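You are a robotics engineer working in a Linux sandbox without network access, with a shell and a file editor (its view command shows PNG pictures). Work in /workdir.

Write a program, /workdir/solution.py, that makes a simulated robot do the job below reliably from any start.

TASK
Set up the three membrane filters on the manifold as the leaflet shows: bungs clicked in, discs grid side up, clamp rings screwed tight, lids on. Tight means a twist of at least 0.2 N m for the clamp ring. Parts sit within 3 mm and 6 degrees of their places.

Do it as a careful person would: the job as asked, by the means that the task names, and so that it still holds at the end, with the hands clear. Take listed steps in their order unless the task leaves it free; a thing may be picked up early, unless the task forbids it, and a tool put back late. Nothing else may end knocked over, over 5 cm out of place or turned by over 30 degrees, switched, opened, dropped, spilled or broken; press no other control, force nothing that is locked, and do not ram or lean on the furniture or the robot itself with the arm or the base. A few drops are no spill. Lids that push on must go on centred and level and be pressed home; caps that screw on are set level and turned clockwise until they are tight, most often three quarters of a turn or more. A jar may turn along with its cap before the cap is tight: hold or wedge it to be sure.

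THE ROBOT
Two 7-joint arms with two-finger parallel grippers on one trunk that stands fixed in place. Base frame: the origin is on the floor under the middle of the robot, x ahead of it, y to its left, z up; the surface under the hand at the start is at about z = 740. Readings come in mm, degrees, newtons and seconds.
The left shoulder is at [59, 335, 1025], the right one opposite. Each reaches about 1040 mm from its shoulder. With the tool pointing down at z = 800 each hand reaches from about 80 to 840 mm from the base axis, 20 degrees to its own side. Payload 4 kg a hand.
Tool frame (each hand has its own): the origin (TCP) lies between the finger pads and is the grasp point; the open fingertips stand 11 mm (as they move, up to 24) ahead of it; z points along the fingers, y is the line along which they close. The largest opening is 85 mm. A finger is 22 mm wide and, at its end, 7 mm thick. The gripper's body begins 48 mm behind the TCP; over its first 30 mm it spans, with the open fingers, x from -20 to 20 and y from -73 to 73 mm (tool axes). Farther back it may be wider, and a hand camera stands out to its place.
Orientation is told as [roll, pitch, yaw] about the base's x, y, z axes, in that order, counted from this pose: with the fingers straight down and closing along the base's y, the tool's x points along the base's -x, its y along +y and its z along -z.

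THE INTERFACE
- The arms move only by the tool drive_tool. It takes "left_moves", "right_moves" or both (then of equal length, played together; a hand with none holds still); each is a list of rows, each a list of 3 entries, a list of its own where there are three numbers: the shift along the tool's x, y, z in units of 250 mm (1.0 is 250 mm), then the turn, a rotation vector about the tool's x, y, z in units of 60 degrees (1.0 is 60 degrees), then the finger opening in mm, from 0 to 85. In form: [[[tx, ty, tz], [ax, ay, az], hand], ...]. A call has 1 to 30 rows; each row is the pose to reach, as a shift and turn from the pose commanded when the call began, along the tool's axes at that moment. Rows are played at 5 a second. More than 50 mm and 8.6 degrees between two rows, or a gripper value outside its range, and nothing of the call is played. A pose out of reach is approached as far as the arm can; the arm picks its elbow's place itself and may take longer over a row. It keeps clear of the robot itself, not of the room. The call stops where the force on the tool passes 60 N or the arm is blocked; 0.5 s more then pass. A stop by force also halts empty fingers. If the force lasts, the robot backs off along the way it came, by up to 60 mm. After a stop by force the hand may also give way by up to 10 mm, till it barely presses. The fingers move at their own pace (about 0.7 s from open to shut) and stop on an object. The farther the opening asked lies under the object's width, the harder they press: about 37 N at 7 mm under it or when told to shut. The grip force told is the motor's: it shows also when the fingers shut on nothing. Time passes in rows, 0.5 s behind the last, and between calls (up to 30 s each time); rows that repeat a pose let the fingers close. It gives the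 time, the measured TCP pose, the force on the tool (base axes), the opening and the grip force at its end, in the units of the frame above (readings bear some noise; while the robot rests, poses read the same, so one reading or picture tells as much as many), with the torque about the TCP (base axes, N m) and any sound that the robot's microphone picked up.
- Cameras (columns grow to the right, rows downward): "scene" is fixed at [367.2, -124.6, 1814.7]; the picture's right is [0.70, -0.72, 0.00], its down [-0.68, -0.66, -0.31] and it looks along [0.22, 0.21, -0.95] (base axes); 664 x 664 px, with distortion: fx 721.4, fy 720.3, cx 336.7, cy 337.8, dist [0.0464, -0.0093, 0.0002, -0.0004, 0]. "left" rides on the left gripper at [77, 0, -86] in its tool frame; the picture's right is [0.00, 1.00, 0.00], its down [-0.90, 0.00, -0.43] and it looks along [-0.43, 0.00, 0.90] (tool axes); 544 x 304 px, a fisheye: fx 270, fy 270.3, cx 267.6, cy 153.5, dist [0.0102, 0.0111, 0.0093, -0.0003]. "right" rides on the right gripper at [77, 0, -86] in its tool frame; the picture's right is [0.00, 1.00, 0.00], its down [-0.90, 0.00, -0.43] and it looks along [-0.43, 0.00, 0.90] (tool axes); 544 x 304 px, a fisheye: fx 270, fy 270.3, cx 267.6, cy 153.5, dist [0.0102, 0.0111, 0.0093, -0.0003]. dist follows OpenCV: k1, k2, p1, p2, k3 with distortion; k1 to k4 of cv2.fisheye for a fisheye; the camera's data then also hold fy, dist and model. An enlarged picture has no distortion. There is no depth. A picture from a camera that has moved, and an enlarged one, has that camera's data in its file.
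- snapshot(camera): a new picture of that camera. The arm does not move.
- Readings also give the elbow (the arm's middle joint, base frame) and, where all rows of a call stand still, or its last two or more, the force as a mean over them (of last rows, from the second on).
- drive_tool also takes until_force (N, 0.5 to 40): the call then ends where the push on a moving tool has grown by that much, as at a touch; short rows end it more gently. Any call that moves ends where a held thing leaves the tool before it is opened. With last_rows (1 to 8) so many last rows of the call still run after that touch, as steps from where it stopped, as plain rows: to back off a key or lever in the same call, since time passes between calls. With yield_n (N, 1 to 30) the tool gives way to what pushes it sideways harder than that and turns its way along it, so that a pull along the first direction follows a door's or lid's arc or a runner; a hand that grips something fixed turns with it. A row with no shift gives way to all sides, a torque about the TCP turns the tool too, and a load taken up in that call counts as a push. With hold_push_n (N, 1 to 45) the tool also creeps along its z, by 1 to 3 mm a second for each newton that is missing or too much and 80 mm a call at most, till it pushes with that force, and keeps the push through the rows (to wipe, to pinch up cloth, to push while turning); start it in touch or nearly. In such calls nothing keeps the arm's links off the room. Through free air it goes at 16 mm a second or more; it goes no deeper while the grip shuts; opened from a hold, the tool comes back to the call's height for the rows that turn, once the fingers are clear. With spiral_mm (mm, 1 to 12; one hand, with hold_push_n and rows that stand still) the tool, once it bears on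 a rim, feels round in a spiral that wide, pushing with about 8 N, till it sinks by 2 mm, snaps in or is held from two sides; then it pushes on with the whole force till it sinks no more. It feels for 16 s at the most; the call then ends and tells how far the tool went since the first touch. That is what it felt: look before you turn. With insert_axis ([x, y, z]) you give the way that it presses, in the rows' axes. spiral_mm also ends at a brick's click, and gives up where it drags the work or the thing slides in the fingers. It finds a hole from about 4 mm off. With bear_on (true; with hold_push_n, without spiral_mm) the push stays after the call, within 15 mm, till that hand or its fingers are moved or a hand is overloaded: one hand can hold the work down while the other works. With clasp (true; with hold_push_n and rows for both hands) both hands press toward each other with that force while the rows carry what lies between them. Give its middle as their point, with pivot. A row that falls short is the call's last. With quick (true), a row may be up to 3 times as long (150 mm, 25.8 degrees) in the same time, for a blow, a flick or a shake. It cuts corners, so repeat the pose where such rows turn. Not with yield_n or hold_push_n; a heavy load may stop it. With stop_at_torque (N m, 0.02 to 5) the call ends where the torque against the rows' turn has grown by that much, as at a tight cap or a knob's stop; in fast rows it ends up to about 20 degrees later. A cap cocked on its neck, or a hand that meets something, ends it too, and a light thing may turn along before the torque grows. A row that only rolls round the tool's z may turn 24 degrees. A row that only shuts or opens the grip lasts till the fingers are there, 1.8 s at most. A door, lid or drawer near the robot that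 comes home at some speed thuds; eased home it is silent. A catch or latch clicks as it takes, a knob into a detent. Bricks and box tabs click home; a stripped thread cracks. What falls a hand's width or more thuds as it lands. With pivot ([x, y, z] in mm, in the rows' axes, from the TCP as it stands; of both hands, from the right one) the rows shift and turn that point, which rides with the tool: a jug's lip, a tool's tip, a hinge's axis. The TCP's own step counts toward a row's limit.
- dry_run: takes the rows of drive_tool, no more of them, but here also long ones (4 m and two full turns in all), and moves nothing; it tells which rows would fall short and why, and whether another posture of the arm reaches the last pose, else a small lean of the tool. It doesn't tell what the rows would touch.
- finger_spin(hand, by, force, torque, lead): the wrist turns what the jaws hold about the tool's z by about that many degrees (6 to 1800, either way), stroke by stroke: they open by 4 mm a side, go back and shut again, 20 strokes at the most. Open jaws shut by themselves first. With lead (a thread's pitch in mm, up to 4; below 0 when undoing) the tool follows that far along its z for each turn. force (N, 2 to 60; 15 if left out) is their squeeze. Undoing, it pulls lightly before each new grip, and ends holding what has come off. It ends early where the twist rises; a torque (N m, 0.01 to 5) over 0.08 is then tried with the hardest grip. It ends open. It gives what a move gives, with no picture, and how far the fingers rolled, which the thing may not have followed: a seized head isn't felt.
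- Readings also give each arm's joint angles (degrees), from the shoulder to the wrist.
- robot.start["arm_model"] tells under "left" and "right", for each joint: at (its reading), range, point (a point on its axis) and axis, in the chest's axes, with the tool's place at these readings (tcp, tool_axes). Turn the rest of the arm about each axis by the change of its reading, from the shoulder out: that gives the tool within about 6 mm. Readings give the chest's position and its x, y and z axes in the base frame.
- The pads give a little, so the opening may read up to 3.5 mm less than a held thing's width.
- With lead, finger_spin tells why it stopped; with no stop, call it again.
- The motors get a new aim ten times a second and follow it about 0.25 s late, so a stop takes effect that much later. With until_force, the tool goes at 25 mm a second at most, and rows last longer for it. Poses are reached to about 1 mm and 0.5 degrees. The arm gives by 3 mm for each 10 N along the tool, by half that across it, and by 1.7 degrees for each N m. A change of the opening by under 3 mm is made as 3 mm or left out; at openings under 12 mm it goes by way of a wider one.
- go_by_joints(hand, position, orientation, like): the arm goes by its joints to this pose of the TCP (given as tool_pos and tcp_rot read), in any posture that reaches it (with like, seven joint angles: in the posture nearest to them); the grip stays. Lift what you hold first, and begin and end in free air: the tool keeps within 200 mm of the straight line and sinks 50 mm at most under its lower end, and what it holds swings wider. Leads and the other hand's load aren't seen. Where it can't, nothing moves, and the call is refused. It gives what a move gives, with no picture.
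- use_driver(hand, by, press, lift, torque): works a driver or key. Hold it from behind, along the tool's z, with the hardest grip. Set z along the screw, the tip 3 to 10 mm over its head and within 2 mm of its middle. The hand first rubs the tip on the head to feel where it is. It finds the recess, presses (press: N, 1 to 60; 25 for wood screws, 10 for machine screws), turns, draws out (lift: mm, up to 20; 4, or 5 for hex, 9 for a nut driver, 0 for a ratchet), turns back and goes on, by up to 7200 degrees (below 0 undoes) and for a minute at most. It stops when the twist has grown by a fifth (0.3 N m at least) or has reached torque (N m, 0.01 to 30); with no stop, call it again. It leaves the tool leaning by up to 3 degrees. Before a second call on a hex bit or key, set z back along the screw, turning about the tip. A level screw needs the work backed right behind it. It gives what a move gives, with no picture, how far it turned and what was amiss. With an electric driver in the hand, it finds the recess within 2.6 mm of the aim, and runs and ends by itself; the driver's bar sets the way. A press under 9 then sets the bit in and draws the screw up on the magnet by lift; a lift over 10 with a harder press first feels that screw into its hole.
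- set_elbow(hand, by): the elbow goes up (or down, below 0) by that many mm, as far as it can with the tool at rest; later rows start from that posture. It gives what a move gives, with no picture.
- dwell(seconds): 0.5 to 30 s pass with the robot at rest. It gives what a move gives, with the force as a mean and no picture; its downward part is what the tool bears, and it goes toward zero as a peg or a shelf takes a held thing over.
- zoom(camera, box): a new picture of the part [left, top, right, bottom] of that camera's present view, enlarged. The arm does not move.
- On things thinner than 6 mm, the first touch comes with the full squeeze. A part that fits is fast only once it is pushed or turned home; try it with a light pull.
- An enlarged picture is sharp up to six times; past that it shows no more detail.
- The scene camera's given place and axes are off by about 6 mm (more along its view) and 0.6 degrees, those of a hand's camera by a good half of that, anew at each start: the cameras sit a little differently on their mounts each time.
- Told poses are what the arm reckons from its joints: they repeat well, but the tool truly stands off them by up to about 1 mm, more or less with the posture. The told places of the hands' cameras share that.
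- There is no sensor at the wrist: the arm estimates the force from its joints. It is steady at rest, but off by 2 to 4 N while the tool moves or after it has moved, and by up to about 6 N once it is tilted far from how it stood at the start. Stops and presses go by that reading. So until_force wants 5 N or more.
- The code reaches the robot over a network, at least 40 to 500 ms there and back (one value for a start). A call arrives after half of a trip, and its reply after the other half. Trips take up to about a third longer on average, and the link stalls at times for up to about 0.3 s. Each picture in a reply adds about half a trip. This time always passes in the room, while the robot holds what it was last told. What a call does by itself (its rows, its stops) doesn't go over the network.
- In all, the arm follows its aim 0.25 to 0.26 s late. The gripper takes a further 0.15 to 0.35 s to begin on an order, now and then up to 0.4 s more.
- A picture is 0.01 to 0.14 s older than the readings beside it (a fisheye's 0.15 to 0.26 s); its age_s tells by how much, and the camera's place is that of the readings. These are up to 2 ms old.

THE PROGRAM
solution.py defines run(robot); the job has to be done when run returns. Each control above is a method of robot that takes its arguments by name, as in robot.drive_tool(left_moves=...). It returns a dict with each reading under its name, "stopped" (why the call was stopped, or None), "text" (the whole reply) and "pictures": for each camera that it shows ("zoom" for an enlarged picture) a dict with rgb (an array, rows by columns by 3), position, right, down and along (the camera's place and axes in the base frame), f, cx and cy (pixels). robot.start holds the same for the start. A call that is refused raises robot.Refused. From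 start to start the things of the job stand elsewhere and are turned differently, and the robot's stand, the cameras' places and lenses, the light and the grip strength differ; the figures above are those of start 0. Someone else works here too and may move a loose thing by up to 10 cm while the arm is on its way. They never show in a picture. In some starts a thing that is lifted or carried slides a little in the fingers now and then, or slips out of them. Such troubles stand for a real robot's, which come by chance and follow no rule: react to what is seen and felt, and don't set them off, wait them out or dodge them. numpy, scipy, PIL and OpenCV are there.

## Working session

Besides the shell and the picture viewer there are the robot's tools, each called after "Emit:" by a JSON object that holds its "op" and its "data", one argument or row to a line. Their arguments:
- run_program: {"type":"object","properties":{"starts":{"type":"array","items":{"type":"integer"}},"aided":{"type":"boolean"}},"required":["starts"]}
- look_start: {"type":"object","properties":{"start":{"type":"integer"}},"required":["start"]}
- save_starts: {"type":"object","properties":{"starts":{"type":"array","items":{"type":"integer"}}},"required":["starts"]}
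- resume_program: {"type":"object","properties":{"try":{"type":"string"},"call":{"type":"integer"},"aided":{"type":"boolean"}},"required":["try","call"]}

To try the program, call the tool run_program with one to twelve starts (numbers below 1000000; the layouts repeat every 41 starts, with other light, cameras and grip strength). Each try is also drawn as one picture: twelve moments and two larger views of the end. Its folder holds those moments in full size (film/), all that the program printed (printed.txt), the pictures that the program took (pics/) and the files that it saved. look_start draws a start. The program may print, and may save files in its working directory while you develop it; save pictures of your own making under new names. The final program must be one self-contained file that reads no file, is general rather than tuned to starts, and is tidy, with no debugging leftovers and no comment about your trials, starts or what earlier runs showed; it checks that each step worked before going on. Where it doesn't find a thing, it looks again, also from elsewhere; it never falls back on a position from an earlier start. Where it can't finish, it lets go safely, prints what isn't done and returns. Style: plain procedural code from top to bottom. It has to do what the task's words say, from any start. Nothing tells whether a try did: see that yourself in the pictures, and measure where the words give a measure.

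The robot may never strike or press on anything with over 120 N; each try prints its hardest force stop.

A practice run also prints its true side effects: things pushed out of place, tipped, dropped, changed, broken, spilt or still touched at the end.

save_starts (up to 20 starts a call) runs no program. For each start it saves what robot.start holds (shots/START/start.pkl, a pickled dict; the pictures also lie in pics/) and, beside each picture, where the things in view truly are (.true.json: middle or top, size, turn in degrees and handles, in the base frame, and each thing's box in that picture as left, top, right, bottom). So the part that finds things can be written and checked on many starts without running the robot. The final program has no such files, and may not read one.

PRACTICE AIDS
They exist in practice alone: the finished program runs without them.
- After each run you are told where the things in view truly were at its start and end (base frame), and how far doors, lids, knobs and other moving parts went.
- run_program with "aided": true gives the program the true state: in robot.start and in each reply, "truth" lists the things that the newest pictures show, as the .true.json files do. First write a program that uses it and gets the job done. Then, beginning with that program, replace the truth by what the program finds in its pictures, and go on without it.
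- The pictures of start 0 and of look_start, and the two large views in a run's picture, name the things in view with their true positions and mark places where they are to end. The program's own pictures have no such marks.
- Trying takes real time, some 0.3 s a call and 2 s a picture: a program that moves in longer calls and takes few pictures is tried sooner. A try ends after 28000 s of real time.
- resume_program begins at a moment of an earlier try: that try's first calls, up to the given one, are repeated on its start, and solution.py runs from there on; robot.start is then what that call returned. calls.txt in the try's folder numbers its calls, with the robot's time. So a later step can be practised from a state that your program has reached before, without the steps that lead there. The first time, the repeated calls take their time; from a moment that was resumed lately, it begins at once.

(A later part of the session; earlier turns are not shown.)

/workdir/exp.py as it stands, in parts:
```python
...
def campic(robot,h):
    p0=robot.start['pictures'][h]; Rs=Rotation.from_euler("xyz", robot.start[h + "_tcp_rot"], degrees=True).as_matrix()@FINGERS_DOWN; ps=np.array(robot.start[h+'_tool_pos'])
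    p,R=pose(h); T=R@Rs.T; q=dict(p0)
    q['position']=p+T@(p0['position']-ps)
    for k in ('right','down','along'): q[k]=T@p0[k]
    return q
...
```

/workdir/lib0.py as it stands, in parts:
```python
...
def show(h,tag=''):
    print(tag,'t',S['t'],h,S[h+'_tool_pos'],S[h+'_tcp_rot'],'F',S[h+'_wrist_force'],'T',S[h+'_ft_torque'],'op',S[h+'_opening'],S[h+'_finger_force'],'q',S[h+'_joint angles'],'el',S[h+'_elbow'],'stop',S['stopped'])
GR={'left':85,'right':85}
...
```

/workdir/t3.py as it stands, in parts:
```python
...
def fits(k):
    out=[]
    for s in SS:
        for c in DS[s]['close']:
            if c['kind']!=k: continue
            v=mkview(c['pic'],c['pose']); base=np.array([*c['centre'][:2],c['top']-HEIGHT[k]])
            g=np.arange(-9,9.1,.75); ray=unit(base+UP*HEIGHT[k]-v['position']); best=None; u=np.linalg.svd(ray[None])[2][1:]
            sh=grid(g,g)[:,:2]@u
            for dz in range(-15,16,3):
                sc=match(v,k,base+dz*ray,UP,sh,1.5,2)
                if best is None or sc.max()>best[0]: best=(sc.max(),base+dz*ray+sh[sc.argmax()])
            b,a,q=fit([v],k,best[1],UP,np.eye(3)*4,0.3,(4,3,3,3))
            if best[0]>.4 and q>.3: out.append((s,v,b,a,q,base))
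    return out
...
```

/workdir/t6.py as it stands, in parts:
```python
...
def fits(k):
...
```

View /workdir/m1.png

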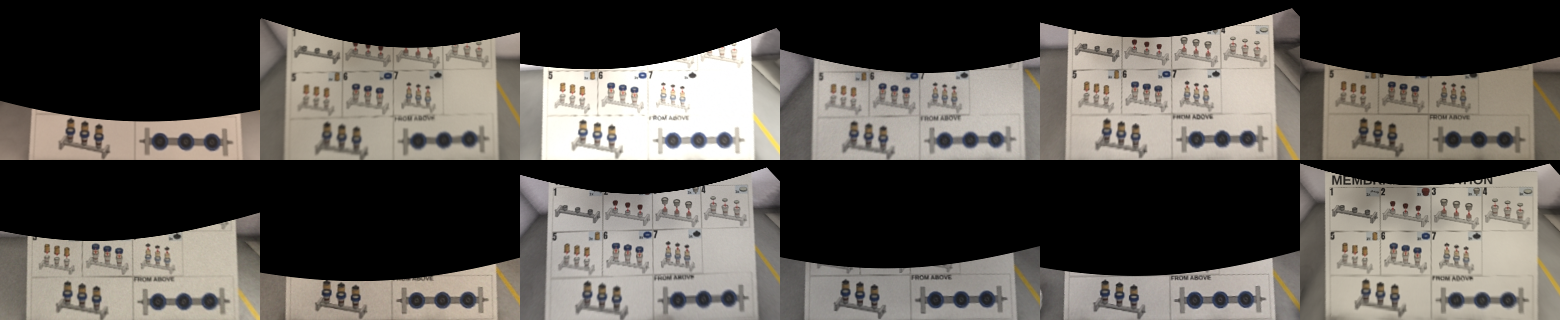

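```bash
cd /workdir/src && rm -f a_base.py.bak && cat > a_base.py <<'E'
"""Sets up three membrane filters on a vacuum manifold.

The hand cameras survey the table and calibrate themselves on a clamp ring. Every part is a solid
of revolution, so one edge model serves to find it on the table, to measure how it sits in the
fingers and to check it on the manifold. Lengths are in mm, angles in degrees, forces in N.
"""
import cv2
import numpy as np
from scipy.optimize import least_squares
from scipy.spatial.transform import Rotation

HANDS = ("left", "right")
AHEAD, LEFT, UP = np.eye(3)
FINGERS_DOWN = np.diag([-1.0, 1.0, -1.0])
TABLE = 740.0
REST = {"left": (330, 300, 1110), "right": (340, -430, 1120)}

# The parts in the leaflet's order, and the height of each one's underside once it is in place.
ORDER = ("socket", "bung", "holder", "disc", "funnel", "ring", "lid")
SEAT = dict(zip(ORDER, TABLE + np.array([48, 54, 56, 110, 114, 110, 171])))
SOCKET_PITCH = 95.0

# Each part as tubes (inner radius, outer radius, from height, to height) and rims (radius, height).
TUBES = {
    "socket": [(14.15, 17.45, 4, 18.8), (15.4, 17.45, 18.8, 20)],
    "bung": [(4.75, 13.8, 0.7, 14.6), (4.75, 17.5, 14.6, 24.8), (6.2, 17.5, 24.8, 26)],
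    "holder": [(0, 4.5, 0, 24), (0, 20, 24, 45), (0, 24.95, 45, 54), (19.45, 24.95, 54, 57), (20.4, 24.95, 57, 58)],
    "disc": [(0, 18.95, 1, 5.3), (0, 18.2, 5.3, 6)],
    "funnel": [(19.65, 24.45, 0.5, 5), (19.65, 21.95, 5, 64)],
    "ring": [(25.4, 29.5, 1, 18), (22.6, 29.5, 18, 20)],
    "lid": [(0, 18.5, 0, 7), (0, 23, 7, 10), (0, 22, 10, 11), (0, 7, 11, 25.5), (0, 5.5, 25.5, 27)],
}
RIMS = {
    "socket": [(17.45, 20), (15.4, 20), (14.15, 18.8)],
    "bung": [(17.5, 26), (6.2, 26), (4.75, 24.8), (17.5, 14.6), (13.8, 0.7), (4.75, 0.7)],
    "holder": [(24.95, 58), (20.4, 58), (19.45, 57), (24.95, 45), (20, 24), (4.5, 0)],
    "disc": [(18.2, 6), (18.95, 5.3), (18.95, 1)],
    "funnel": [(21.95, 64), (19.65, 64), (24.45, 0.5)],
    "ring": [(29.5, 20), (22.6, 20), (29.5, 1), (25.4, 1)],
    "lid": [(23, 10), (22, 11), (23, 7), (5.5, 27), (7, 25.5), (18.5, 0)],
}
HEIGHT = {kind: tubes[-1][3] for kind, tubes in TUBES.items()}
RADIUS = {kind: max(tube[1] for tube in tubes) for kind, tubes in TUBES.items()}

# How far above level a part's axis points in the ways it can lie when it is not upright.
FALLEN = {"bung": (-90, 0, 15), "holder": (13,), "disc": (), "funnel": (-90, -2), "ring": (-90, 0), "lid": (-90, -46)}

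# Grips from a part's top and from its underside: width, opening to ask, height of the fingertips.
GRIP = {
    "bung": ((34, 30, 16.5), (27, 23, 11)),
    "holder": ((49.6, 46, 43), (39.6, 36, 37)),
    "disc": ((38, 35.5, 1.2), (38, 35.5, 4.5)),
    "funnel": ((43.5, 39.5, 40), (48.5, 45, 10)),
    "ring": ((58.4, 54, 10.5), (58.4, 54, 9)),
    "lid": ((14, 12, 12.5), (37, 34, 6)),
}

now = {}      # the newest readings
arms = {}     # each arm's joint model and rest posture
asked = {}    # the finger opening last asked of each hand
held = {}     # for a hand that carries a part: the part, in the tool's frame
lens = {}     # each hand camera as told, in the tool's frame
mount = {}    # each hand camera's error: shift and turn in its own axes
world = {}    # loose parts, stacks on the manifold, boxes to keep clear of, calibrated hands


# ---------------------------------------------------------------- geometry and kinematics

def unit(v):
    return v / (np.linalg.norm(v, axis=-1, keepdims=True) + 1e-12)


def angle(a, b):
    return float(np.degrees(np.arccos(np.clip(a @ b, -1, 1))))


def apart(a, b):
    """Distance as seen from above."""
    return float(np.hypot(a[0] - b[0], a[1] - b[1]))


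def turn(axis, degrees):
    return Rotation.from_rotvec(np.multiply.outer(np.radians(degrees), axis)).as_matrix()


def towards(a, b):
    """The smallest turn that takes direction a to direction b."""
    return turn(unit(np.cross(a, b)), angle(a, b))


def frame(axis):
    """Axes whose z is this axis and whose y is level."""
    side = LEFT if abs(axis[2]) > 0.99 else np.cross(UP, axis)
    front = unit(np.cross(side, axis))
    return np.column_stack([front, np.cross(axis, front), axis])


def attitude(yaw, lean):
    """Tool axes with the fingers down, leaning about the line along which they close."""
    return turn(UP, yaw) @ FINGERS_DOWN @ turn(LEFT, lean)


def grid(xs, ys, zs=(0,)):
    return np.stack(np.meshgrid(xs, ys, zs, indexing="ij"), -1).reshape(-1, 3).astype(float)


def make_part(kind, base, axis=UP):
    """A part by the middle of its underside and the direction to its top."""
    return {"kind": kind, "base": np.array(base, float), "axis": np.array(axis, float)}


def moved(part, place, spin):
    return make_part(part["kind"], place + spin @ part["base"], spin @ part["axis"])


def relative(part, place, spin):
    return make_part(part["kind"], (part["base"] - place) @ spin, part["axis"] @ spin)


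def middle(part):
    return part["base"] + part["axis"] * HEIGHT[part["kind"]] / 2


def skin(part):
    """Points on the part's outer edges."""
    a = np.radians(np.arange(0, 360, 45))
    rings = [np.c_[r * np.cos(a), r * np.sin(a), 0 * a + z] for _, r, *ends in TUBES[part["kind"]] for z in ends]
    return part["base"] + np.vstack(rings) @ frame(part["axis"]).T


def pose(hand):
    spin = Rotation.from_euler("xyz", now[hand + "_tcp_rot"], degrees=True)
    return np.array(now[hand + "_tool_pos"], float), spin.as_matrix() @ FINGERS_DOWN


def joints(hand):
    return np.array(now[hand + "_joint angles"], float)


def other(hand):
    return HANDS[1 - HANDS.index(hand)]


def forward(hand, q):
    """Tool places, tool axes, joint points and joint axes for rows of joint angles."""
    arm = arms[hand]
    spin, shift = np.tile(np.eye(3), (len(q), 1, 1)), np.zeros((len(q), 3))
    points, axes = [], []
    for point, axis, change in zip(arm["point"], arm["axis"], (q - arm["at"]).T):
        points.append(spin @ point + shift)
        axes.append(spin @ axis)
        spin = spin @ turn(axis, change)
        shift = points[-1] - spin @ point
    return spin @ arm["tcp"] + shift, spin @ arm["axes"], np.stack(points, 1), np.stack(axes, 1)


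def inverse(hand, places, spins, near=None):
    """Elbow-up joint angles for tool poses, and the degrees left to the nearest limit."""
    arm = arms[hand]
    shoulder, elbow, wrist = arm["point"][[1, 3, 5]]
    upper, fore = np.linalg.norm(elbow - shoulder), np.linalg.norm(wrist - elbow)
    goal = places - np.linalg.norm(arm["tcp"] - wrist) * spins[..., 2]
    span = goal - [*arm["point"][0, :2], shoulder[2]]
    reach = np.clip(np.linalg.norm(span, axis=1), 200, upper + fore - 2)
    q = np.zeros((len(goal), 7))
    q[:, 0] = np.arctan2(span[:, 1], span[:, 0]) * arm["axis"][0, 2]
    q[:, 1] = np.arccos(unit(span)[:, 2]) - np.arccos((reach**2 + upper**2 - fore**2) / (2 * upper * reach))
    q[:, 3] = np.arccos((reach**2 - upper**2 - fore**2) / (2 * upper * fore))
    q = np.degrees(q)
    if near is not None:
        q[:, 2] = near[..., 2]
    for _ in range(7):
        _, _, points, axes = forward(hand, q)
        lever = np.cross(axes[:, [0, 1, 3]], points[:, [5]] - points[:, [0, 1, 3]])
        step = np.linalg.solve(lever @ lever.transpose(0, 2, 1) + 4 * np.eye(3),
                               lever @ (goal - points[:, 5])[:, :, None])
        q[:, [0, 1, 3]] += np.clip(np.degrees(step[:, :, 0]), -25, 25)
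    _, straight, points, axes = forward(hand, q)
    basis = np.stack([np.cross(axes[:, 5], axes[:, 4]), axes[:, 5], axes[:, 4]], 2)
    m = basis.transpose(0, 2, 1) @ spins @ straight.transpose(0, 2, 1) @ basis
    q[:, 4] = np.degrees(np.arctan2(m[:, 1, 2], m[:, 0, 2]))
    q[:, 5] = np.degrees(np.arccos(np.clip(m[:, 2, 2], -1, 1)))
    q[:, 6] = np.degrees(np.arctan2(m[:, 2, 1], -m[:, 2, 0]))
    mirror = (q * [1, 1, 1, 1, 1, -1, 1] + [180, 180, 180, 180, 360, 180, 360]) % 360 - 180
    if near is None:
        swap = np.abs(q[:, 4]) > 100
    else:
        swap = np.abs(mirror - near)[:, 4:6].sum(1) < np.abs(q - near)[:, 4:6].sum(1)
    q = np.where(swap[:, None], mirror, q)
    slack = np.minimum(q - arm["range"][:, 0], arm["range"][:, 1] - q).min(1)
    slack = np.minimum(slack, np.minimum(q[:, 3] - 18, np.abs(q[:, 5]) - 8))
    slack[np.linalg.norm(goal - points[:, 5], axis=1) > 1] = -99
    return q, slack


def read_robot(start):
    now.update(start)
    world.update(parts=[], stacks=[], boxes=[], calibrated=[])
    held.clear()
    origin, chest = np.array(start["chest position"]), np.array(start["chest axes"])
    for hand in HANDS:
        model, picture = start["arm_model"][hand], start["pictures"][hand]
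        arms[hand] = {
            "at": np.array(model["at"]),
            "range": np.array(model["range"]),
            "point": origin + np.array(model["point"]) @ chest,
            "axis": unit(np.array(model["axis"]) @ chest),
            "tcp": origin + np.array(model["tcp"]) @ chest,
            "axes": Rotation.from_matrix((np.array(model["tool_axes"]) @ chest).T).as_matrix(),
        }
        arms[hand]["rest"] = inverse(hand, np.array([REST[hand]]), attitude(180, 0))[0][0]
        place, spin = pose(hand)
        lens[hand] = {**picture, "position": (picture["position"] - place) @ spin}
        lens[hand].update({name: picture[name] @ spin for name in ("right", "down", "along")})
        mount[hand] = np.zeros(6)
        asked[hand] = 85.0
E
cat > b_motion.py <<'E'


# ---------------------------------------------------------------- clearance and motion

def fingertip(opening):
    """How far the fingertips stand ahead of the TCP."""
    return np.sqrt(57.15**2 - (opening / 2 - 5.5)**2) - 32.6


def hull(opening):
    """The gripper with its camera as balls (x, y, z, radius) in the tool's frame."""
    gap, tip = opening / 2, fingertip(opening)
    balls = [(0, 0, -88, 30), (0, 0, -115, 38), (0, 0, -150, 44), (0, 0, -190, 44), (0, 0, -230, 44),
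             (0, 0, -270, 46), (83, 0, -94, 22), (83, 0, -110, 22), (55, 0, -120, 16), (58, 0, -155, 20),
             (-39, 0, -95, 19), (-39, 0, -112, 19)]
    finger = ((3.5, 3.5, 3.5), (4.5, 12, 4), (6, 22, 5), (9, 33, 6), (17, 43, 7), (24, 51, 7))
    for s in (-1, 1):
        balls += [(55, 30 * s, -155, 21), (0, 28 * s, -85, 22), (0, 60 * s, -84, 10),
                  (0, s * (gap / 2 + 42), tip / 2 - 68, 9)]
        for x in (-1, 1):
            balls += [(7.5 * x, s * (gap + y), tip - z, r) for y, z, r in finger]
            balls += [(13 * x, s * (gap + 7.5), tip - 44.5, 6.5), (13 * x, s * (gap / 2 + 10), tip / 2 - 61, 6.5)]
    return np.array(balls, float)


def bulk(hand, q, opening, load=None):
    """Centres and radii of balls that cover the arm and its load, for rows of joint angles."""
    places, spins, points, _ = forward(hand, q)
    balls = hull(opening)
    if load:
        balls = np.vstack([balls, np.insert(skin(load), 3, 2.0, axis=1)])
    share = np.linspace(0, 1, 6)[:, None]
    centres = [places[:, None] + balls[:, :3] @ spins.transpose(0, 2, 1),
               points[:, [5]] * (1 - share) + points[:, [3]] * share,
               points[:, [3]] * (1 - share[1:3]) + points[:, [1]] * share[1:3]]
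    return np.concatenate(centres, 1), np.r_[balls[:, 3], 56, 46, 46, 46, 50, 64, 52, 50]


def posts(skip):
    """Upright cylinders (place, radius, top) round all that stands about, except at skip."""
    found = [(arms[hand]["point"][0], 55, arms[hand]["point"][1, 2] + 60) for hand in HANDS]
    for part in world["parts"]:
        points = skin(part)
        radius = np.linalg.norm((points - middle(part))[:, :2], axis=1).max()
        found.append((middle(part), radius, points[:, 2].max()))
    for stack in world["stacks"]:
        found += [(stack["place"], RADIUS[kind], SEAT[kind] + HEIGHT[kind]) for kind in stack["has"]]
    return [post for post in found if skip is None or apart(post[0], skip) > 15]


def room_gap(hand, q, opening, load=None, skip=None, floor=TABLE - 10):
    centres, radii = bulk(hand, q, opening, load)
    gap = centres[..., 2] - floor
    for place, radius, top in posts(skip):
        side, over = np.linalg.norm(centres[..., :2] - place[:2], axis=2) - radius, centres[..., 2] - top
        gap = np.minimum(gap, np.where((side > 0) & (over > 0), np.hypot(side, over), np.maximum(side, over)))
    for centre, axes, half in world["boxes"]:
        out = np.abs((centres - centre) @ axes) - half
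        gap = np.minimum(gap, np.linalg.norm(np.maximum(out, 0), axis=2) + np.minimum(out.max(2), 0))
    return (gap - radii).min(1)


def arm_gap(hand, q, opening, their_q, their_opening):
    """Distance to the other arm, which has one posture for all rows or one for each."""
    mine, radii = bulk(hand, q, opening)
    theirs, sizes = bulk(other(hand), np.atleast_2d(their_q), their_opening)
    square = (mine**2).sum(2)[:, :, None] + (theirs**2).sum(2)[:, None] - 2 * mine @ theirs.transpose(0, 2, 1)
    return (np.sqrt(np.abs(square)) - radii[:, None] - sizes).min((1, 2))


def crowding(gap):
    return np.where(gap > -6, np.maximum(16 - gap, 0)**2 / 16 + 5 * np.maximum(3 - gap, 0), np.inf)


def rate(hand, stations, spins, opening, load=None, skip=None):
    """Postures at the first station, and a cost, for candidates that each pass all stations in one attitude."""
    first, cost = inverse(hand, stations[0], spins)[0], np.zeros(len(spins))
    for places in stations:
        q, slack = inverse(hand, places, spins, first)
        fine = np.isfinite(cost) & (slack > 3) & (np.abs(q - first).max(1) < 50)
        cost[~fine] = np.inf
        if fine.any():
            gap = np.minimum(room_gap(hand, q[fine], opening, load, skip),
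                             arm_gap(hand, q[fine], opening, arms[other(hand)]["rest"], 85) - 25)
            cost[fine] = np.maximum(cost[fine], crowding(gap) + np.maximum(22 - slack[fine], 0) / 4)
    return first, cost + np.abs(first[:, 6]) / 120 + np.abs(first[:, 4]) / 60


def follow(robot, hand, poses, **options):
    """Plays tool poses as rows; gives the reason if the call was stopped."""
    here, facing = pose(hand)
    rows = [[((place - here) @ facing / 250).tolist(),
             (Rotation.from_matrix(facing.T @ spin).as_rotvec(degrees=True) / 60).tolist(), float(asked[hand])]
            for place, spin in poses]
    now.update(robot.drive_tool(**{hand + "_moves": rows}, **options))
    return now["stopped"]


def glide(robot, hand, place=None, spin=None, step=40.0, **options):
    """Moves in a straight line."""
    here, facing = pose(hand)
    shift = np.zeros(3) if place is None else place - here
    swing = np.zeros(3) if spin is None else Rotation.from_matrix(spin @ facing.T).as_rotvec(degrees=True)
    count = int(min(max(np.linalg.norm(shift) / step, np.linalg.norm(swing) / 8), 28)) + 1
    shares = np.arange(1, count + 1) / count
    return follow(robot, hand, [(here + s * shift, turn(swing, s) @ facing) for s in shares], **options)


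def settle(robot, hand, place, spin, within=0.5):
    """Corrects the tool's place until the readings agree with it."""
    for attempt in range(5):
        if glide(robot, hand, place, spin if attempt < 2 else None, step=25):
            return False
        if np.linalg.norm(pose(hand)[0] - place) < within:
            break
    return np.linalg.norm(pose(hand)[0] - place) < 3


def set_fingers(robot, hand, opening):
    if opening != asked[hand]:
        asked[hand] = opening
        glide(robot, hand)


def swing_to(robot, hand, q):
    places, spins, _, _ = forward(hand, q[None])
    angles = Rotation.from_matrix(spins[0] @ FINGERS_DOWN).as_euler("xyz", degrees=True)
    now.update(robot.go_by_joints(hand=hand, position=places[0].tolist(), orientation=angles.tolist(),
                                  like=q.tolist()))
    return now["stopped"]


def path_is_clear(hand, first, last):
    """Whether the way by the joints stays above the loose parts and clear of everything else."""
    path = np.linspace(first, last, 30)
    gap = np.minimum(room_gap(hand, path, asked[hand], held.get(hand), floor=TABLE + 60),
                     arm_gap(hand, path, asked[hand], joints(other(hand)), asked[other(hand)]) - 20)
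    places = forward(hand, path)[0]
    near_ends = [gap[i] + np.linalg.norm(places - places[i], axis=1) / 6 - 2.5 for i in (0, -1)]
    return (gap >= np.minimum(22, np.minimum(*near_ends))).all()


def travel(robot, hand, q):
    """Takes the arm to a posture, as low as is safe, if need be by way of its rest posture."""
    lifts = np.array([0, 35, 70, 110, 160, 230])
    stops = []
    for posture in (joints(hand), q):
        places, spins, _, _ = forward(hand, posture[None])
        raised, slack = inverse(hand, places + lifts[:, None] * UP, spins[0], posture)
        stops.append([(0, posture)] + [(lifts[i], raised[i]) for i in range(1, len(lifts)) if slack[i] > 0])
    routes = [(up + down + 1000 * len(via), up, [first, *via, last], down)
              for up, first in stops[0] for down, last in stops[1] for via in ([], [arms[hand]["rest"]])]
    for _, up, postures, down in sorted(routes, key=lambda route: route[0]):
        if all(path_is_clear(hand, a, b) for a, b in zip(postures, postures[1:])):
            try:
                if up and glide(robot, hand, pose(hand)[0] + up * UP):
                    return False
                if any(swing_to(robot, hand, posture) for posture in postures[1:]):
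                    return False
            except robot.Refused:
                return False
            return not (down and glide(robot, hand, pose(hand)[0] - down * UP))
    return False


def park(robot, hand):
    return np.abs(joints(hand) - arms[hand]["rest"]).max() < 5 or travel(robot, hand, arms[hand]["rest"])
E
cat > c_vision.py <<'E'


# ---------------------------------------------------------------- cameras and edge models

def camera(view):
    """The camera's place and axes, corrected for the error of its mount."""
    told = Rotation.from_matrix(np.array([view["right"], view["down"], view["along"]]).T).as_matrix()
    error = mount[view["hand"]]
    return view["position"] + told @ error[:3], told @ turn(error[3:], 1)


def project(view, points):
    eye, axes = camera(view)
    c = (points - eye) @ axes
    if view.get("model") == "fisheye":
        off = np.hypot(c[..., 0], c[..., 1]) + 1e-9
        theta = np.arctan2(off, c[..., 2])
        scale = theta * np.polyval([*view["dist"][::-1], 1], theta**2) / off
    else:
        scale = 1 / np.maximum(c[..., 2], 1)
    return c[..., :2] * scale[..., None] * [view["f"], view.get("fy", view["f"])] + [view["cx"], view["cy"]]


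def finger_blocks(opening):
    """Boxes in the tool's frame that hide things from the hand's camera."""
    gap, tip = opening / 2, fingertip(opening)
    blocks = [((-11.5, gap + 1, tip - 40), (11.5, gap + 11, tip + 0.5)), ((-20, gap, -70), (20, gap + 32, tip - 36))]
    return blocks + [((a[0], -b[1], a[2]), (b[0], -a[1], b[2])) for a, b in blocks]


def look(robot, hand, part=None, margin=0.0):
    """A picture from the hand's camera: all of it, or enlarged round a part."""
    place, spin = pose(hand)
    extras = {"hand": hand, "tool": (place, spin), "blocks": finger_blocks(now[hand + "_opening"])}
    if part:
        view = {**lens[hand], **extras, "position": place + spin @ lens[hand]["position"]}
        view.update({name: spin @ lens[hand][name] for name in ("right", "down", "along")})
        pixels = project(view, skin(part))
        half = np.ptp(pixels, axis=0).max() / 2 + margin * view["f"] / np.linalg.norm(middle(part) - view["position"])
        size = np.array(view["rgb"].shape[1::-1])
        half = min(half, size[1] / 2)
        centre = np.clip((pixels.min(0) + pixels.max(0)) / 2, half, size - half)
        box = [int(edge) for edge in (*(centre - half), *(centre + half))]
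        return {**robot.zoom(camera=hand, box=box)["pictures"]["zoom"], **extras}
    return {**robot.snapshot(camera=hand)["pictures"][hand], **extras}


def in_sight(view, points, margin=0.0):
    pixels, border = project(view, points), 4 + 2.5 * margin
    seen = ((pixels > border) & (pixels < np.array(view["rgb"].shape[1::-1]) - 1 - border)).all(1)
    place, spin = view["tool"]
    start = (points - place) @ spin
    way = (camera(view)[0] - place) @ spin - start + 1e-6
    for low, high in view["blocks"]:
        a, b = (np.subtract(low, margin) - start) / way, (np.add(high, margin) - start) / way
        seen &= np.maximum(np.minimum(a, b).max(1), 0) > np.minimum(np.maximum(a, b).min(1), 1)
    return seen


def outline(part, eye, spacing):
    """Points and tangents of those edges of the part that it doesn't hide from the eye itself."""
    kind, axis = part["kind"], part["axis"]
    side = unit(np.cross(axis, eye - part["base"] + 1e-3))
    axes = np.array([np.cross(side, axis), side, axis])
    eye = axes @ (eye - part["base"])
    points, tangents = [], []
    for radius, z in RIMS[kind]:
        a = np.linspace(0, 2 * np.pi, int(2 * np.pi * radius / spacing) + 1, endpoint=False)
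        points.append(np.c_[radius * np.cos(a), radius * np.sin(a), 0 * a + z])
        tangents.append(np.c_[-np.sin(a), np.cos(a), 0 * a])
    for _, radius, low, high in TUBES[kind]:
        if eye[0] > 2 * radius:
            a, pitch = np.arccos(radius / eye[0]), spacing * np.linalg.norm(eye) / eye[0]
            for z in np.arange(low + pitch / 2, high - 1, pitch):
                points.append([(radius * np.cos(a), s * radius * np.sin(a), z) for s in (-1, 1)])
                tangents.append([UP, UP])
    points, tangents = np.vstack(points), np.vstack(tangents)
    way = eye - points + 1e-6
    nearest = -(points[:, :2] * way[:, :2]).sum(1) / (way[:, :2]**2).sum(1)
    seen = np.ones(len(points), bool)
    for inner, outer, low, high in TUBES[kind]:
        ends = np.clip(np.sort((np.array([low + 0.1, high - 0.1]) - points[:, 2:]) / way[:, 2:], 1), 0, 1)
        along = np.c_[ends, np.clip(nearest, ends[:, 0], ends[:, 1])]
        off = np.linalg.norm(points[:, None, :2] + along[..., None] * way[:, None, :2], axis=2)
        seen &= (ends[:, 0] == ends[:, 1]) | (off.min(1) > outer - 0.15) | (off.max(1) < inner + 0.15)
    return part["base"] + points[seen] @ axes, tangents[seen] @ axes


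def trace(view, part, spacing, unhidden=True):
    """The outline's points, their pixels and their normals in the picture."""
    points, tangents = outline(part, camera(view)[0], spacing)
    if unhidden:
        seen = in_sight(view, points)
        points, tangents = points[seen], tangents[seen]
    pixels = project(view, points)
    return points, pixels, unit(project(view, points + 0.1 * tangents) - pixels)[:, ::-1] * [1, -1]


def sample(image, pixels):
    pixels = pixels.astype(np.float32)
    return cv2.remap(image, pixels[..., 0], pixels[..., 1], cv2.INTER_LINEAR)


def edge_field(view, blur):
    """The direction of each pixel's edge as a doubled angle, near unit length on clear edges."""
    if ("field", blur) not in view:
        image = cv2.GaussianBlur(np.log(view["rgb"].astype(np.float32) + 20), (0, 0), blur)
        gx, gy = cv2.Sobel(image, -1, 1, 0), cv2.Sobel(image, -1, 0, 1)
        xx, yy, xy = (gx * gx).sum(2), (gy * gy).sum(2), (gx * gy).sum(2)
        total = xx + yy + 3 * np.median(xx + yy) + (0.25 / blur)**2
        view["field", blur] = np.dstack([(xx - yy) / total, 2 * xy / total])
    return view["field", blur]


def match(view, part, shifts, blur, spacing, unhidden=True):
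    """How well the outline lies on the picture's edges (1 at best) for each small shift of the part."""
    points, pixels, normals = trace(view, part, spacing, unhidden)
    if len(points) < 12:
        return np.zeros(len(shifts))
    slides = project(view, points.mean(0) + shifts) - project(view, points.mean(0))
    field = sample(edge_field(view, blur), pixels + slides[:, None])
    doubled = np.c_[normals[:, 0]**2 - normals[:, 1]**2, 2 * normals[:, 0] * normals[:, 1]]
    return field.reshape(len(shifts), -1) @ doubled.ravel() / len(points)


def edge_offsets(view, pixels, normals, reach):
    """Pixels from each point to the likeliest edge along its normal, and how clear that edge is."""
    if "smooth" not in view:
        view["smooth"] = cv2.GaussianBlur(view["rgb"].astype(np.float32), (0, 0), 0.9)
    steps = np.arange(-reach - 2, reach + 2.1, 0.5)
    line = pixels[:, None] + steps[:, None] * normals[:, None]
    beside = (normals[:, ::-1] * [1, -1])[:, None]
    colour = sum(sample(view["smooth"], line + k * beside) for k in (-1.5, 0, 1.5)) / 3
    slope = np.linalg.norm(colour[:, 4:] - colour[:, :-4], axis=2) / (np.sqrt(colour[:, 2:-2].mean(2)) + 2)
    steps, inner = steps[3:-3], slope[:, 1:-1]
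    merit = ((inner >= slope[:, :-2]) & (inner > slope[:, 2:])) * np.sqrt(inner) * np.exp(-(steps / reach)**2)
    best, rows = merit.argmax(1), np.arange(len(pixels))
    a, b, c = (slope[rows, best + k] for k in range(3))
    offsets = steps[best] + np.clip(0.25 * (a - c) / (a - 2 * b + c - 1e-6), -0.5, 0.5)
    return offsets, (merit.max(1) > 0) * b**2 / (b**2 + 0.5)


def fit(view, part, tilt):
    """Pulls the outline onto the edges, tilting by about tilt at most; gives the part and the share that fits."""
    kind, axis = part["kind"], part["axis"]
    across = frame(axis).T[:2]
    prior = np.diag([1 / 25] * 3 + [np.radians(tilt)**-2] * 2)
    top, total, share = part["base"] + axis * HEIGHT[kind], np.zeros(5), 0.0
    for reach in (5, 4, 3, 3, 2.5, 2.5):
        points, pixels, normals = trace(view, make_part(kind, top - axis * HEIGHT[kind], axis), 1.2)
        if len(points) < 30:
            return part, 0.0
        misses, clear = edge_offsets(view, pixels, normals, reach)
        moves = [*np.eye(3), *(np.cross(a, points - top) for a in across)]
        rows = np.stack([((project(view, points + m / 1e3) - pixels) * normals).sum(1) * 1e3 for m in moves], 1)
        step = np.zeros(5)
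        for width in reach / np.array([1.5, 2, 3, 3]):
            weighted = rows.T * clear / (1 + ((misses - rows @ step) / width)**2)**2 / 8
            step = np.linalg.solve(weighted @ rows + prior, weighted @ misses - prior @ total)
        total, top = total + step, top + step[:3]
        axis = Rotation.from_rotvec(step[3:] @ across).apply(axis)
        share = float(np.mean(clear * (np.abs(misses - rows @ step) < 1.2)))
    return make_part(kind, top - axis * HEIGHT[kind], axis), share


def locate(view, part, span, tilt, hinges=()):
    """Finds the part within span of where it should be, tilted by up to tilt about any of the hinges."""
    kind, centre = part["kind"], middle(part)
    axes = [part["axis"]] + [turn(hinge, a) @ part["axis"] for hinge in hinges
                             for a in np.arange(-tilt, tilt + 1, 6) if a]
    guesses = [make_part(kind, centre - axis * HEIGHT[kind] / 2, axis) for axis in axes]
    across = frame(unit(centre - camera(view)[0])).T
    for reach, step, deep, blur in ((span, 1.0, 4, 3.0), (1.6, 0.32, 1.5, 1.3)):
        line = np.arange(-reach, reach + 0.01, step)
        shifts, depths = grid(line, line) @ across, np.arange(-(reach // deep), reach // deep + 1) * deep
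        tried = []
        for guess in guesses:
            for depth in depths:
                placed = moved(guess, depth * across[2], np.eye(3))
                scores = match(view, placed, shifts, blur, 2.5)
                tried.append((scores.max(), moved(placed, shifts[scores.argmax()], np.eye(3))))
        guesses = [guess for _, guess in sorted(tried, key=lambda entry: -entry[0])[:4]]
    found, share = max((fit(view, guess, tilt) for guess in guesses), key=lambda entry: entry[1])
    return {**found, "share": share} if share > 0.33 else None


def has_its_colour(views, part):
    """Whether the part's patch in the pictures has its kind's colour, or is as light or dark as it should be."""
    tones = []
    for view in views:
        pixels = trace(view, part, 4, False)[1]
        inside, around = np.zeros((2, *view["rgb"].shape[:2]), np.uint8)
        for mask, scale, value in ((inside, 0.92, 1), (around, 1.6, 1), (around, 1.2, 0)):
            corners = np.round(pixels.mean(0) + (pixels - pixels.mean(0)) * scale).astype(np.int32)
            cv2.fillConvexPoly(mask, cv2.convexHull(corners), value)
        own, ground = view["rgb"][inside > 0] + 1.0, view["rgb"][around > 0] + 1.0
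        if min(len(own), len(ground)) > 20:
            tint = np.clip(3 * np.median(ground / ground.sum(1, keepdims=True), 0), 0.88, 1.12)
            r, g, b = (own / tint / (own / tint).sum(1, keepdims=True)).T
            tones.append([np.mean((r - g > 0.15) & (g - b < 0.1)), np.mean(b - r > 0.15),
                          np.mean((r - b > 0.1) & (g - b > 0.06)), np.median(own) / np.median(ground)])
    if not tones:
        return False
    red, blue, amber, light = np.median(tones, 0)
    plain = max(red, blue, amber) < 0.3
    return {"bung": red > 0.45, "ring": blue > 0.3, "funnel": amber > 0.25, "lid": plain and light < 0.8,
            "holder": plain and light > 0.95, "disc": plain and light > 0.95}[part["kind"]]


def shows_grid(view, disc):
    """Whether the face of the disc that is turned to the camera has lines on it."""
    line = np.arange(-11, 11, 0.2)
    face = middle(disc) + (grid(line, line) + 3 * UP * np.sign(disc["axis"][2])) @ frame(disc["axis"]).T
    light = sample(view["rgb"].astype(np.float32).mean(2), project(view, face).reshape(len(line), -1, 2))
    return np.mean(light < 0.85 * cv2.dilate(cv2.blur(light, (3, 3)), np.ones((9, 9)))) > 0.1
E
cat > d_survey.py <<'E'


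# ---------------------------------------------------------------- survey of the table

XS, YS = np.arange(190.0, 930, 3), np.arange(-350.0, 640, 3)


def good_sight(view, points, margin=5):
    return in_sight(view, points, margin) & (unit(camera(view)[0] - points)[:, 2] > 0.66)


def score_map(views, model):
    """How well the model matches with its middle over each point of the table."""
    total, count = np.zeros((2, len(XS), len(YS)))
    shifts = grid(XS, YS) - middle(model) * [1, 1, 0]
    for view in views:
        seen = good_sight(view, middle(model) + shifts).reshape(total.shape)
        scores = np.zeros(total.shape, np.float32)
        for i in range(0, len(XS), 24):
            for j in range(0, len(YS), 24):
                tile = np.s_[i:i + 24, j:j + 24]
                here = shifts.reshape(*total.shape, 3)[tile][seen[tile]]
                if len(here):
                    placed = moved(model, here.mean(0), np.eye(3))
                    scores[tile][seen[tile]] = match(view, placed, here - here.mean(0), 1.0, 5, False)
        total += 0.7 * seen * cv2.dilate(scores, np.ones((3, 3))) + 0.3 * scores
        count += seen
    return total / (count + 0.3)


def resting(kind, rise, heading=0.0, floor=TABLE):
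    """A part at rest with its axis this far above level."""
    axis = turn(UP, heading) @ turn(LEFT, -rise) @ AHEAD
    return make_part(kind, UP * (floor - skin(make_part(kind, np.zeros(3), axis))[:, 2].min()), axis)


def candidates(views, model):
    """Parts like the model, each with its score as a share of what such a part usually scores."""
    usual = {"bung": 0.76, "holder": 0.56, "disc": 0.78, "funnel": 0.55, "ring": 0.8, "lid": 0.72}[model["kind"]]
    scores = score_map(views, model) / usual
    tops = np.argwhere((scores == cv2.dilate(scores, np.ones((9, 9)))) & (scores > 0.6))
    found = []
    for i, j in sorted(tops, key=lambda at: -scores[tuple(at)])[:40]:
        part = moved(model, np.array([XS[i], YS[j], 0]) - middle(model) * [1, 1, 0], np.eye(3))
        if has_its_colour([view for view in views if good_sight(view, middle(part)[None])[0]], part):
            found.append({**part, "score": scores[i, j]})
    return found


def missing(kind, parts):
    return sum(kind not in stack["has"] for stack in world["stacks"]) - sum(p["kind"] == kind for p in parts)


def choose_parts(found):
    """The best candidates that don't overlap, as many of each kind as are still needed."""
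    parts = []
    for part in sorted(found, key=lambda p: -p["score"] - 0.3 * (p["kind"] in ("bung", "funnel", "ring"))):
        taken = [(middle(p), 0.8 * (RADIUS[p["kind"]] + RADIUS[part["kind"]])) for p in parts]
        taken += [(stack["place"], 28) for stack in world["stacks"]]
        if missing(part["kind"], parts) > 0 and all(apart(middle(part), at) > room for at, room in taken):
            parts.append(part)
    return parts


def find_parts(views):
    """Looks for the parts as they usually stand, and then in the ways that doubtful ones may have fallen."""
    kinds = [kind for kind in ORDER[1:] if missing(kind, [])]
    models = [resting(kind, 90, floor=TABLE + {"holder": 2, "disc": 14}.get(kind, 0)) for kind in kinds]
    models += [resting("holder", -90)] * ("holder" in kinds)
    found = [part for model in models for part in candidates(views, model)]
    for kind in kinds:
        if missing(kind, [p for p in choose_parts(found) if p["score"] > 0.8]):
            models = [resting(kind, 90)] * (kind == "disc")
            models += [resting(kind, rise, heading) for rise in FALLEN[kind]
                       for heading in (range(0, 360, 20) if rise > -90 else (0,))]
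            found += [part for model in models for part in candidates(views, model)]
    world["parts"] = choose_parts(found)


def find_manifold(views):
    """Three sockets in a row; gives the manifold's middle and axes, or None."""
    scores = score_map(views, make_part("socket", SEAT["socket"] * UP)).astype(np.float32)
    best = (0.3, None)
    for yaw in np.arange(-45, 45, 1.0):
        dx, dy, _ = turn(UP, yaw) @ LEFT * SOCKET_PITCH / 3
        trio = np.array([cv2.warpAffine(scores, np.float32([[1, 0, s * dy], [0, 1, s * dx]]), scores.shape[::-1])
                         for s in (-1, 0, 1)])
        merit = (trio.min(0) + trio.mean(0)) / 2
        i, j = np.unravel_index(merit.argmax(), merit.shape)
        if merit[i, j] > best[0]:
            best = (merit[i, j], (np.array([XS[i], YS[j], 0]), turn(UP, yaw)))
    return best[1]


def step_map(views, spots, across):
    """How much lighter it gets across each of a grid of points on the table."""
    steps = []
    for view in views:
        light = cv2.GaussianBlur(np.log(view["rgb"].astype(np.float32).mean(2) + 20), (0, 0), 0.8)
        step = sample(light, project(view, spots + 2.5 * across)) - sample(light, project(view, spots - 2.5 * across))
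        seen = good_sight(view, spots.reshape(-1, 3), 2).reshape(step.shape)
        steps.append((np.tanh(step / 0.25) * seen, seen))
    total, count = np.sum(steps, 0)
    return total / np.maximum(count, 1)


def find_room(views, centre, axes):
    """Boxes round the manifold, the wall on the left, the leaflet and whatever stands to the right of the parts."""
    places = np.array([middle(part) for part in world["parts"]] + [centre])
    front, leftmost, rightmost = places[:, 0].min(), places[:, 1].max(), places[:, 1].min()
    boxes = [(centre + (TABLE + 25) * UP, axes, (16, 170, 25))]
    boxes += [(centre + s * 135 * axes[:, 1] + (TABLE + 22) * UP, axes, (46, 9, 22)) for s in (-1, 1)]

    xs, ys = np.arange(front, front + 420, 6), np.arange(leftmost + 15, leftmost + 300, 1.5)
    steps = np.abs(step_map(views, grid(xs, ys, [TABLE]).reshape(len(xs), -1, 3), LEFT).mean(0))
    wall = ys[steps.argmax()] if steps.max() > 0.15 else leftmost + 30
    boxes.append((np.array([500, wall + 200, 1000]), np.eye(3), (2000, 200, 2000)))

    xs, ys, best = np.arange(40, 240, 2), np.arange(-360, 360, 6), (-1, None, None)
    for yaw in np.arange(-9, 9.1, 1.5):
        spots = (grid(xs, ys, [TABLE]) @ turn(UP, yaw).T + centre).reshape(len(xs), -1, 3)
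        steps = cv2.blur(step_map(views, spots, AHEAD), (70, 1), borderType=cv2.BORDER_CONSTANT)
        at = np.unravel_index(steps.argmax(), steps.shape)
        best = max(best, (steps[at], spots[at], turn(UP, yaw) @ turn(LEFT, 28)), key=lambda entry: entry[0])
    _, foot, slope = best
    boxes.append((foot + slope @ [100, 0, 150], slope, (100, 215, 200)))
    boxes.append((np.array([foot[0] + 400, 0, 1000]), np.eye(3), (200, 2000, 2000)))
    edge = min(rightmost - 45, foot[1] - 260)
    boxes.append((np.array([front + 450, edge - 400, TABLE]), np.eye(3), (500, 400, 80)))
    boxes.append((np.array([foot[0], edge - 430, TABLE]) + slope @ [90, 0, 150], slope, (100, 400, 200)))
    world["boxes"] = boxes


def photograph_table(robot, attempt):
    """Pictures of the whole table from the left hand, taken from other places at each attempt."""
    dx, dy, dz = ((0, 0, 0), (-35, -90, 15), (25, -45, 50))[attempt % 3]
    views, ys = [], [320, 110, -100]
    park(robot, "right")
    set_fingers(robot, "left", 85)
    for x, lean in ((400, 0), (450, 22), (600, 32)):
        for y in ys:
            q, slack = inverse("left", np.array([[x + dx, y + dy, TABLE + 300 + dz]]), attitude(180, lean))
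            if slack[0] > 0 and travel(robot, "left", q[0]):
                views.append(look(robot, "left"))
        ys.reverse()
    return views


def survey(robot):
    """Finds the loose parts anew."""
    world["surveys"] += 1
    find_parts(photograph_table(robot, world["surveys"]))


def calibrate(robot, hand):
    """Finds the error of the hand camera's mount from near and far views of one part."""
    if hand in world["calibrated"]:
        return True
    handy = np.array(REST[hand]) * [1.3, 0.25, 1]
    marks = [part for part in world["parts"] if part["axis"][2] > 0.99 and part["kind"] in ("ring", "bung", "lid")]
    marks.sort(key=lambda part: apart(part["base"], handy) + 150 * (part["kind"] != "ring"))
    park(robot, other(hand))
    set_fingers(robot, hand, 85)
    for mark in marks[:4]:
        sightings = []
        for yaw, lean, aside, distance in ((180, 25, 0, 390), (180, 28, 0, 165), (115, 5, 45, 170), (115, 10, -110, 350),
                                           (180, 0, 0, 160), (245, 5, -45, 170), (245, 10, 110, 350)):
            changes = grid((0, -20, 20), (0, 12, 24), (0, 40))
            spins = attitude(yaw + changes[:, 0], lean + changes[:, 1])
            sight = lens[hand]["position"] + aside * lens[hand]["right"] - 0.1 * distance * lens[hand]["down"]
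            sight = sight + (distance + changes[:, 2:]) * lens[hand]["along"]
            q, cost = rate(hand, [middle(mark) - (spins @ sight[:, :, None])[..., 0]], spins, 85)
            cost += np.abs(changes).sum(1) / 20
            if cost.min() < 9 and travel(robot, hand, q[cost.argmin()]):
                glide(robot, hand)
                view = look(robot, hand, mark, 18)
                seen = locate(view, mark, 16, 1)
                if not seen:
                    break
                eye, axes = camera(view)
                sightings.append((view, (seen["base"] + HEIGHT[seen["kind"]] * seen["axis"] - eye) @ axes))
        if len(sightings) >= 5 and solve_mount(hand, mark, sightings):
            world["calibrated"].append(hand)
            return True
    return False


def solve_mount(hand, mark, sightings):
    """Fits the mount's error to where the top of the mark was seen; gives whether all sightings agree."""
    def misses(unknown):
        mount[hand], found = unknown[:6], []
        for view, seen in sightings:
            eye, axes = camera(view)
            miss = (np.array([*unknown[6:], TABLE + HEIGHT[mark["kind"]]]) - eye) @ axes - seen
            trust = (150 / np.linalg.norm(seen))**2 * 0.6
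            found.append((miss - (1 - trust) * (miss @ unit(seen)) * unit(seen)) / 0.3)
        return np.r_[np.ravel(found), unknown[:6] / [2.5, 2.5, 5, 0.3, 0.3, 0.3]]

    result = least_squares(misses, np.r_[np.zeros(6), mark["base"][:2]], loss="soft_l1")
    agree = np.abs(misses(result.x)[:-6]).max() < 6
    mount[hand] = result.x[:6] * agree
    return agree


def first_survey(robot):
    """Finds the manifold, the parts and the surroundings, and calibrates the left camera."""
    for hand in HANDS:
        glide(robot, hand, (pose(hand)[0] + np.array(REST[hand])) / 2)
    for attempt in range(3):
        world["surveys"] = attempt
        views = photograph_table(robot, attempt)
        for _ in range(2):
            manifold = find_manifold(views)
            if not manifold:
                break
            centre, axes = manifold
            world["stacks"] = [{"place": centre + s * SOCKET_PITCH * axes[:, 1], "has": ["socket"], "tight": False}
                               for s in (1, 0, -1)]
            find_parts(views)
            find_room(views, centre, axes)
            if "left" in world["calibrated"]:
                return True
            if not calibrate(robot, "left"):
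                break
    return False
E
```

```text
(no output)
```

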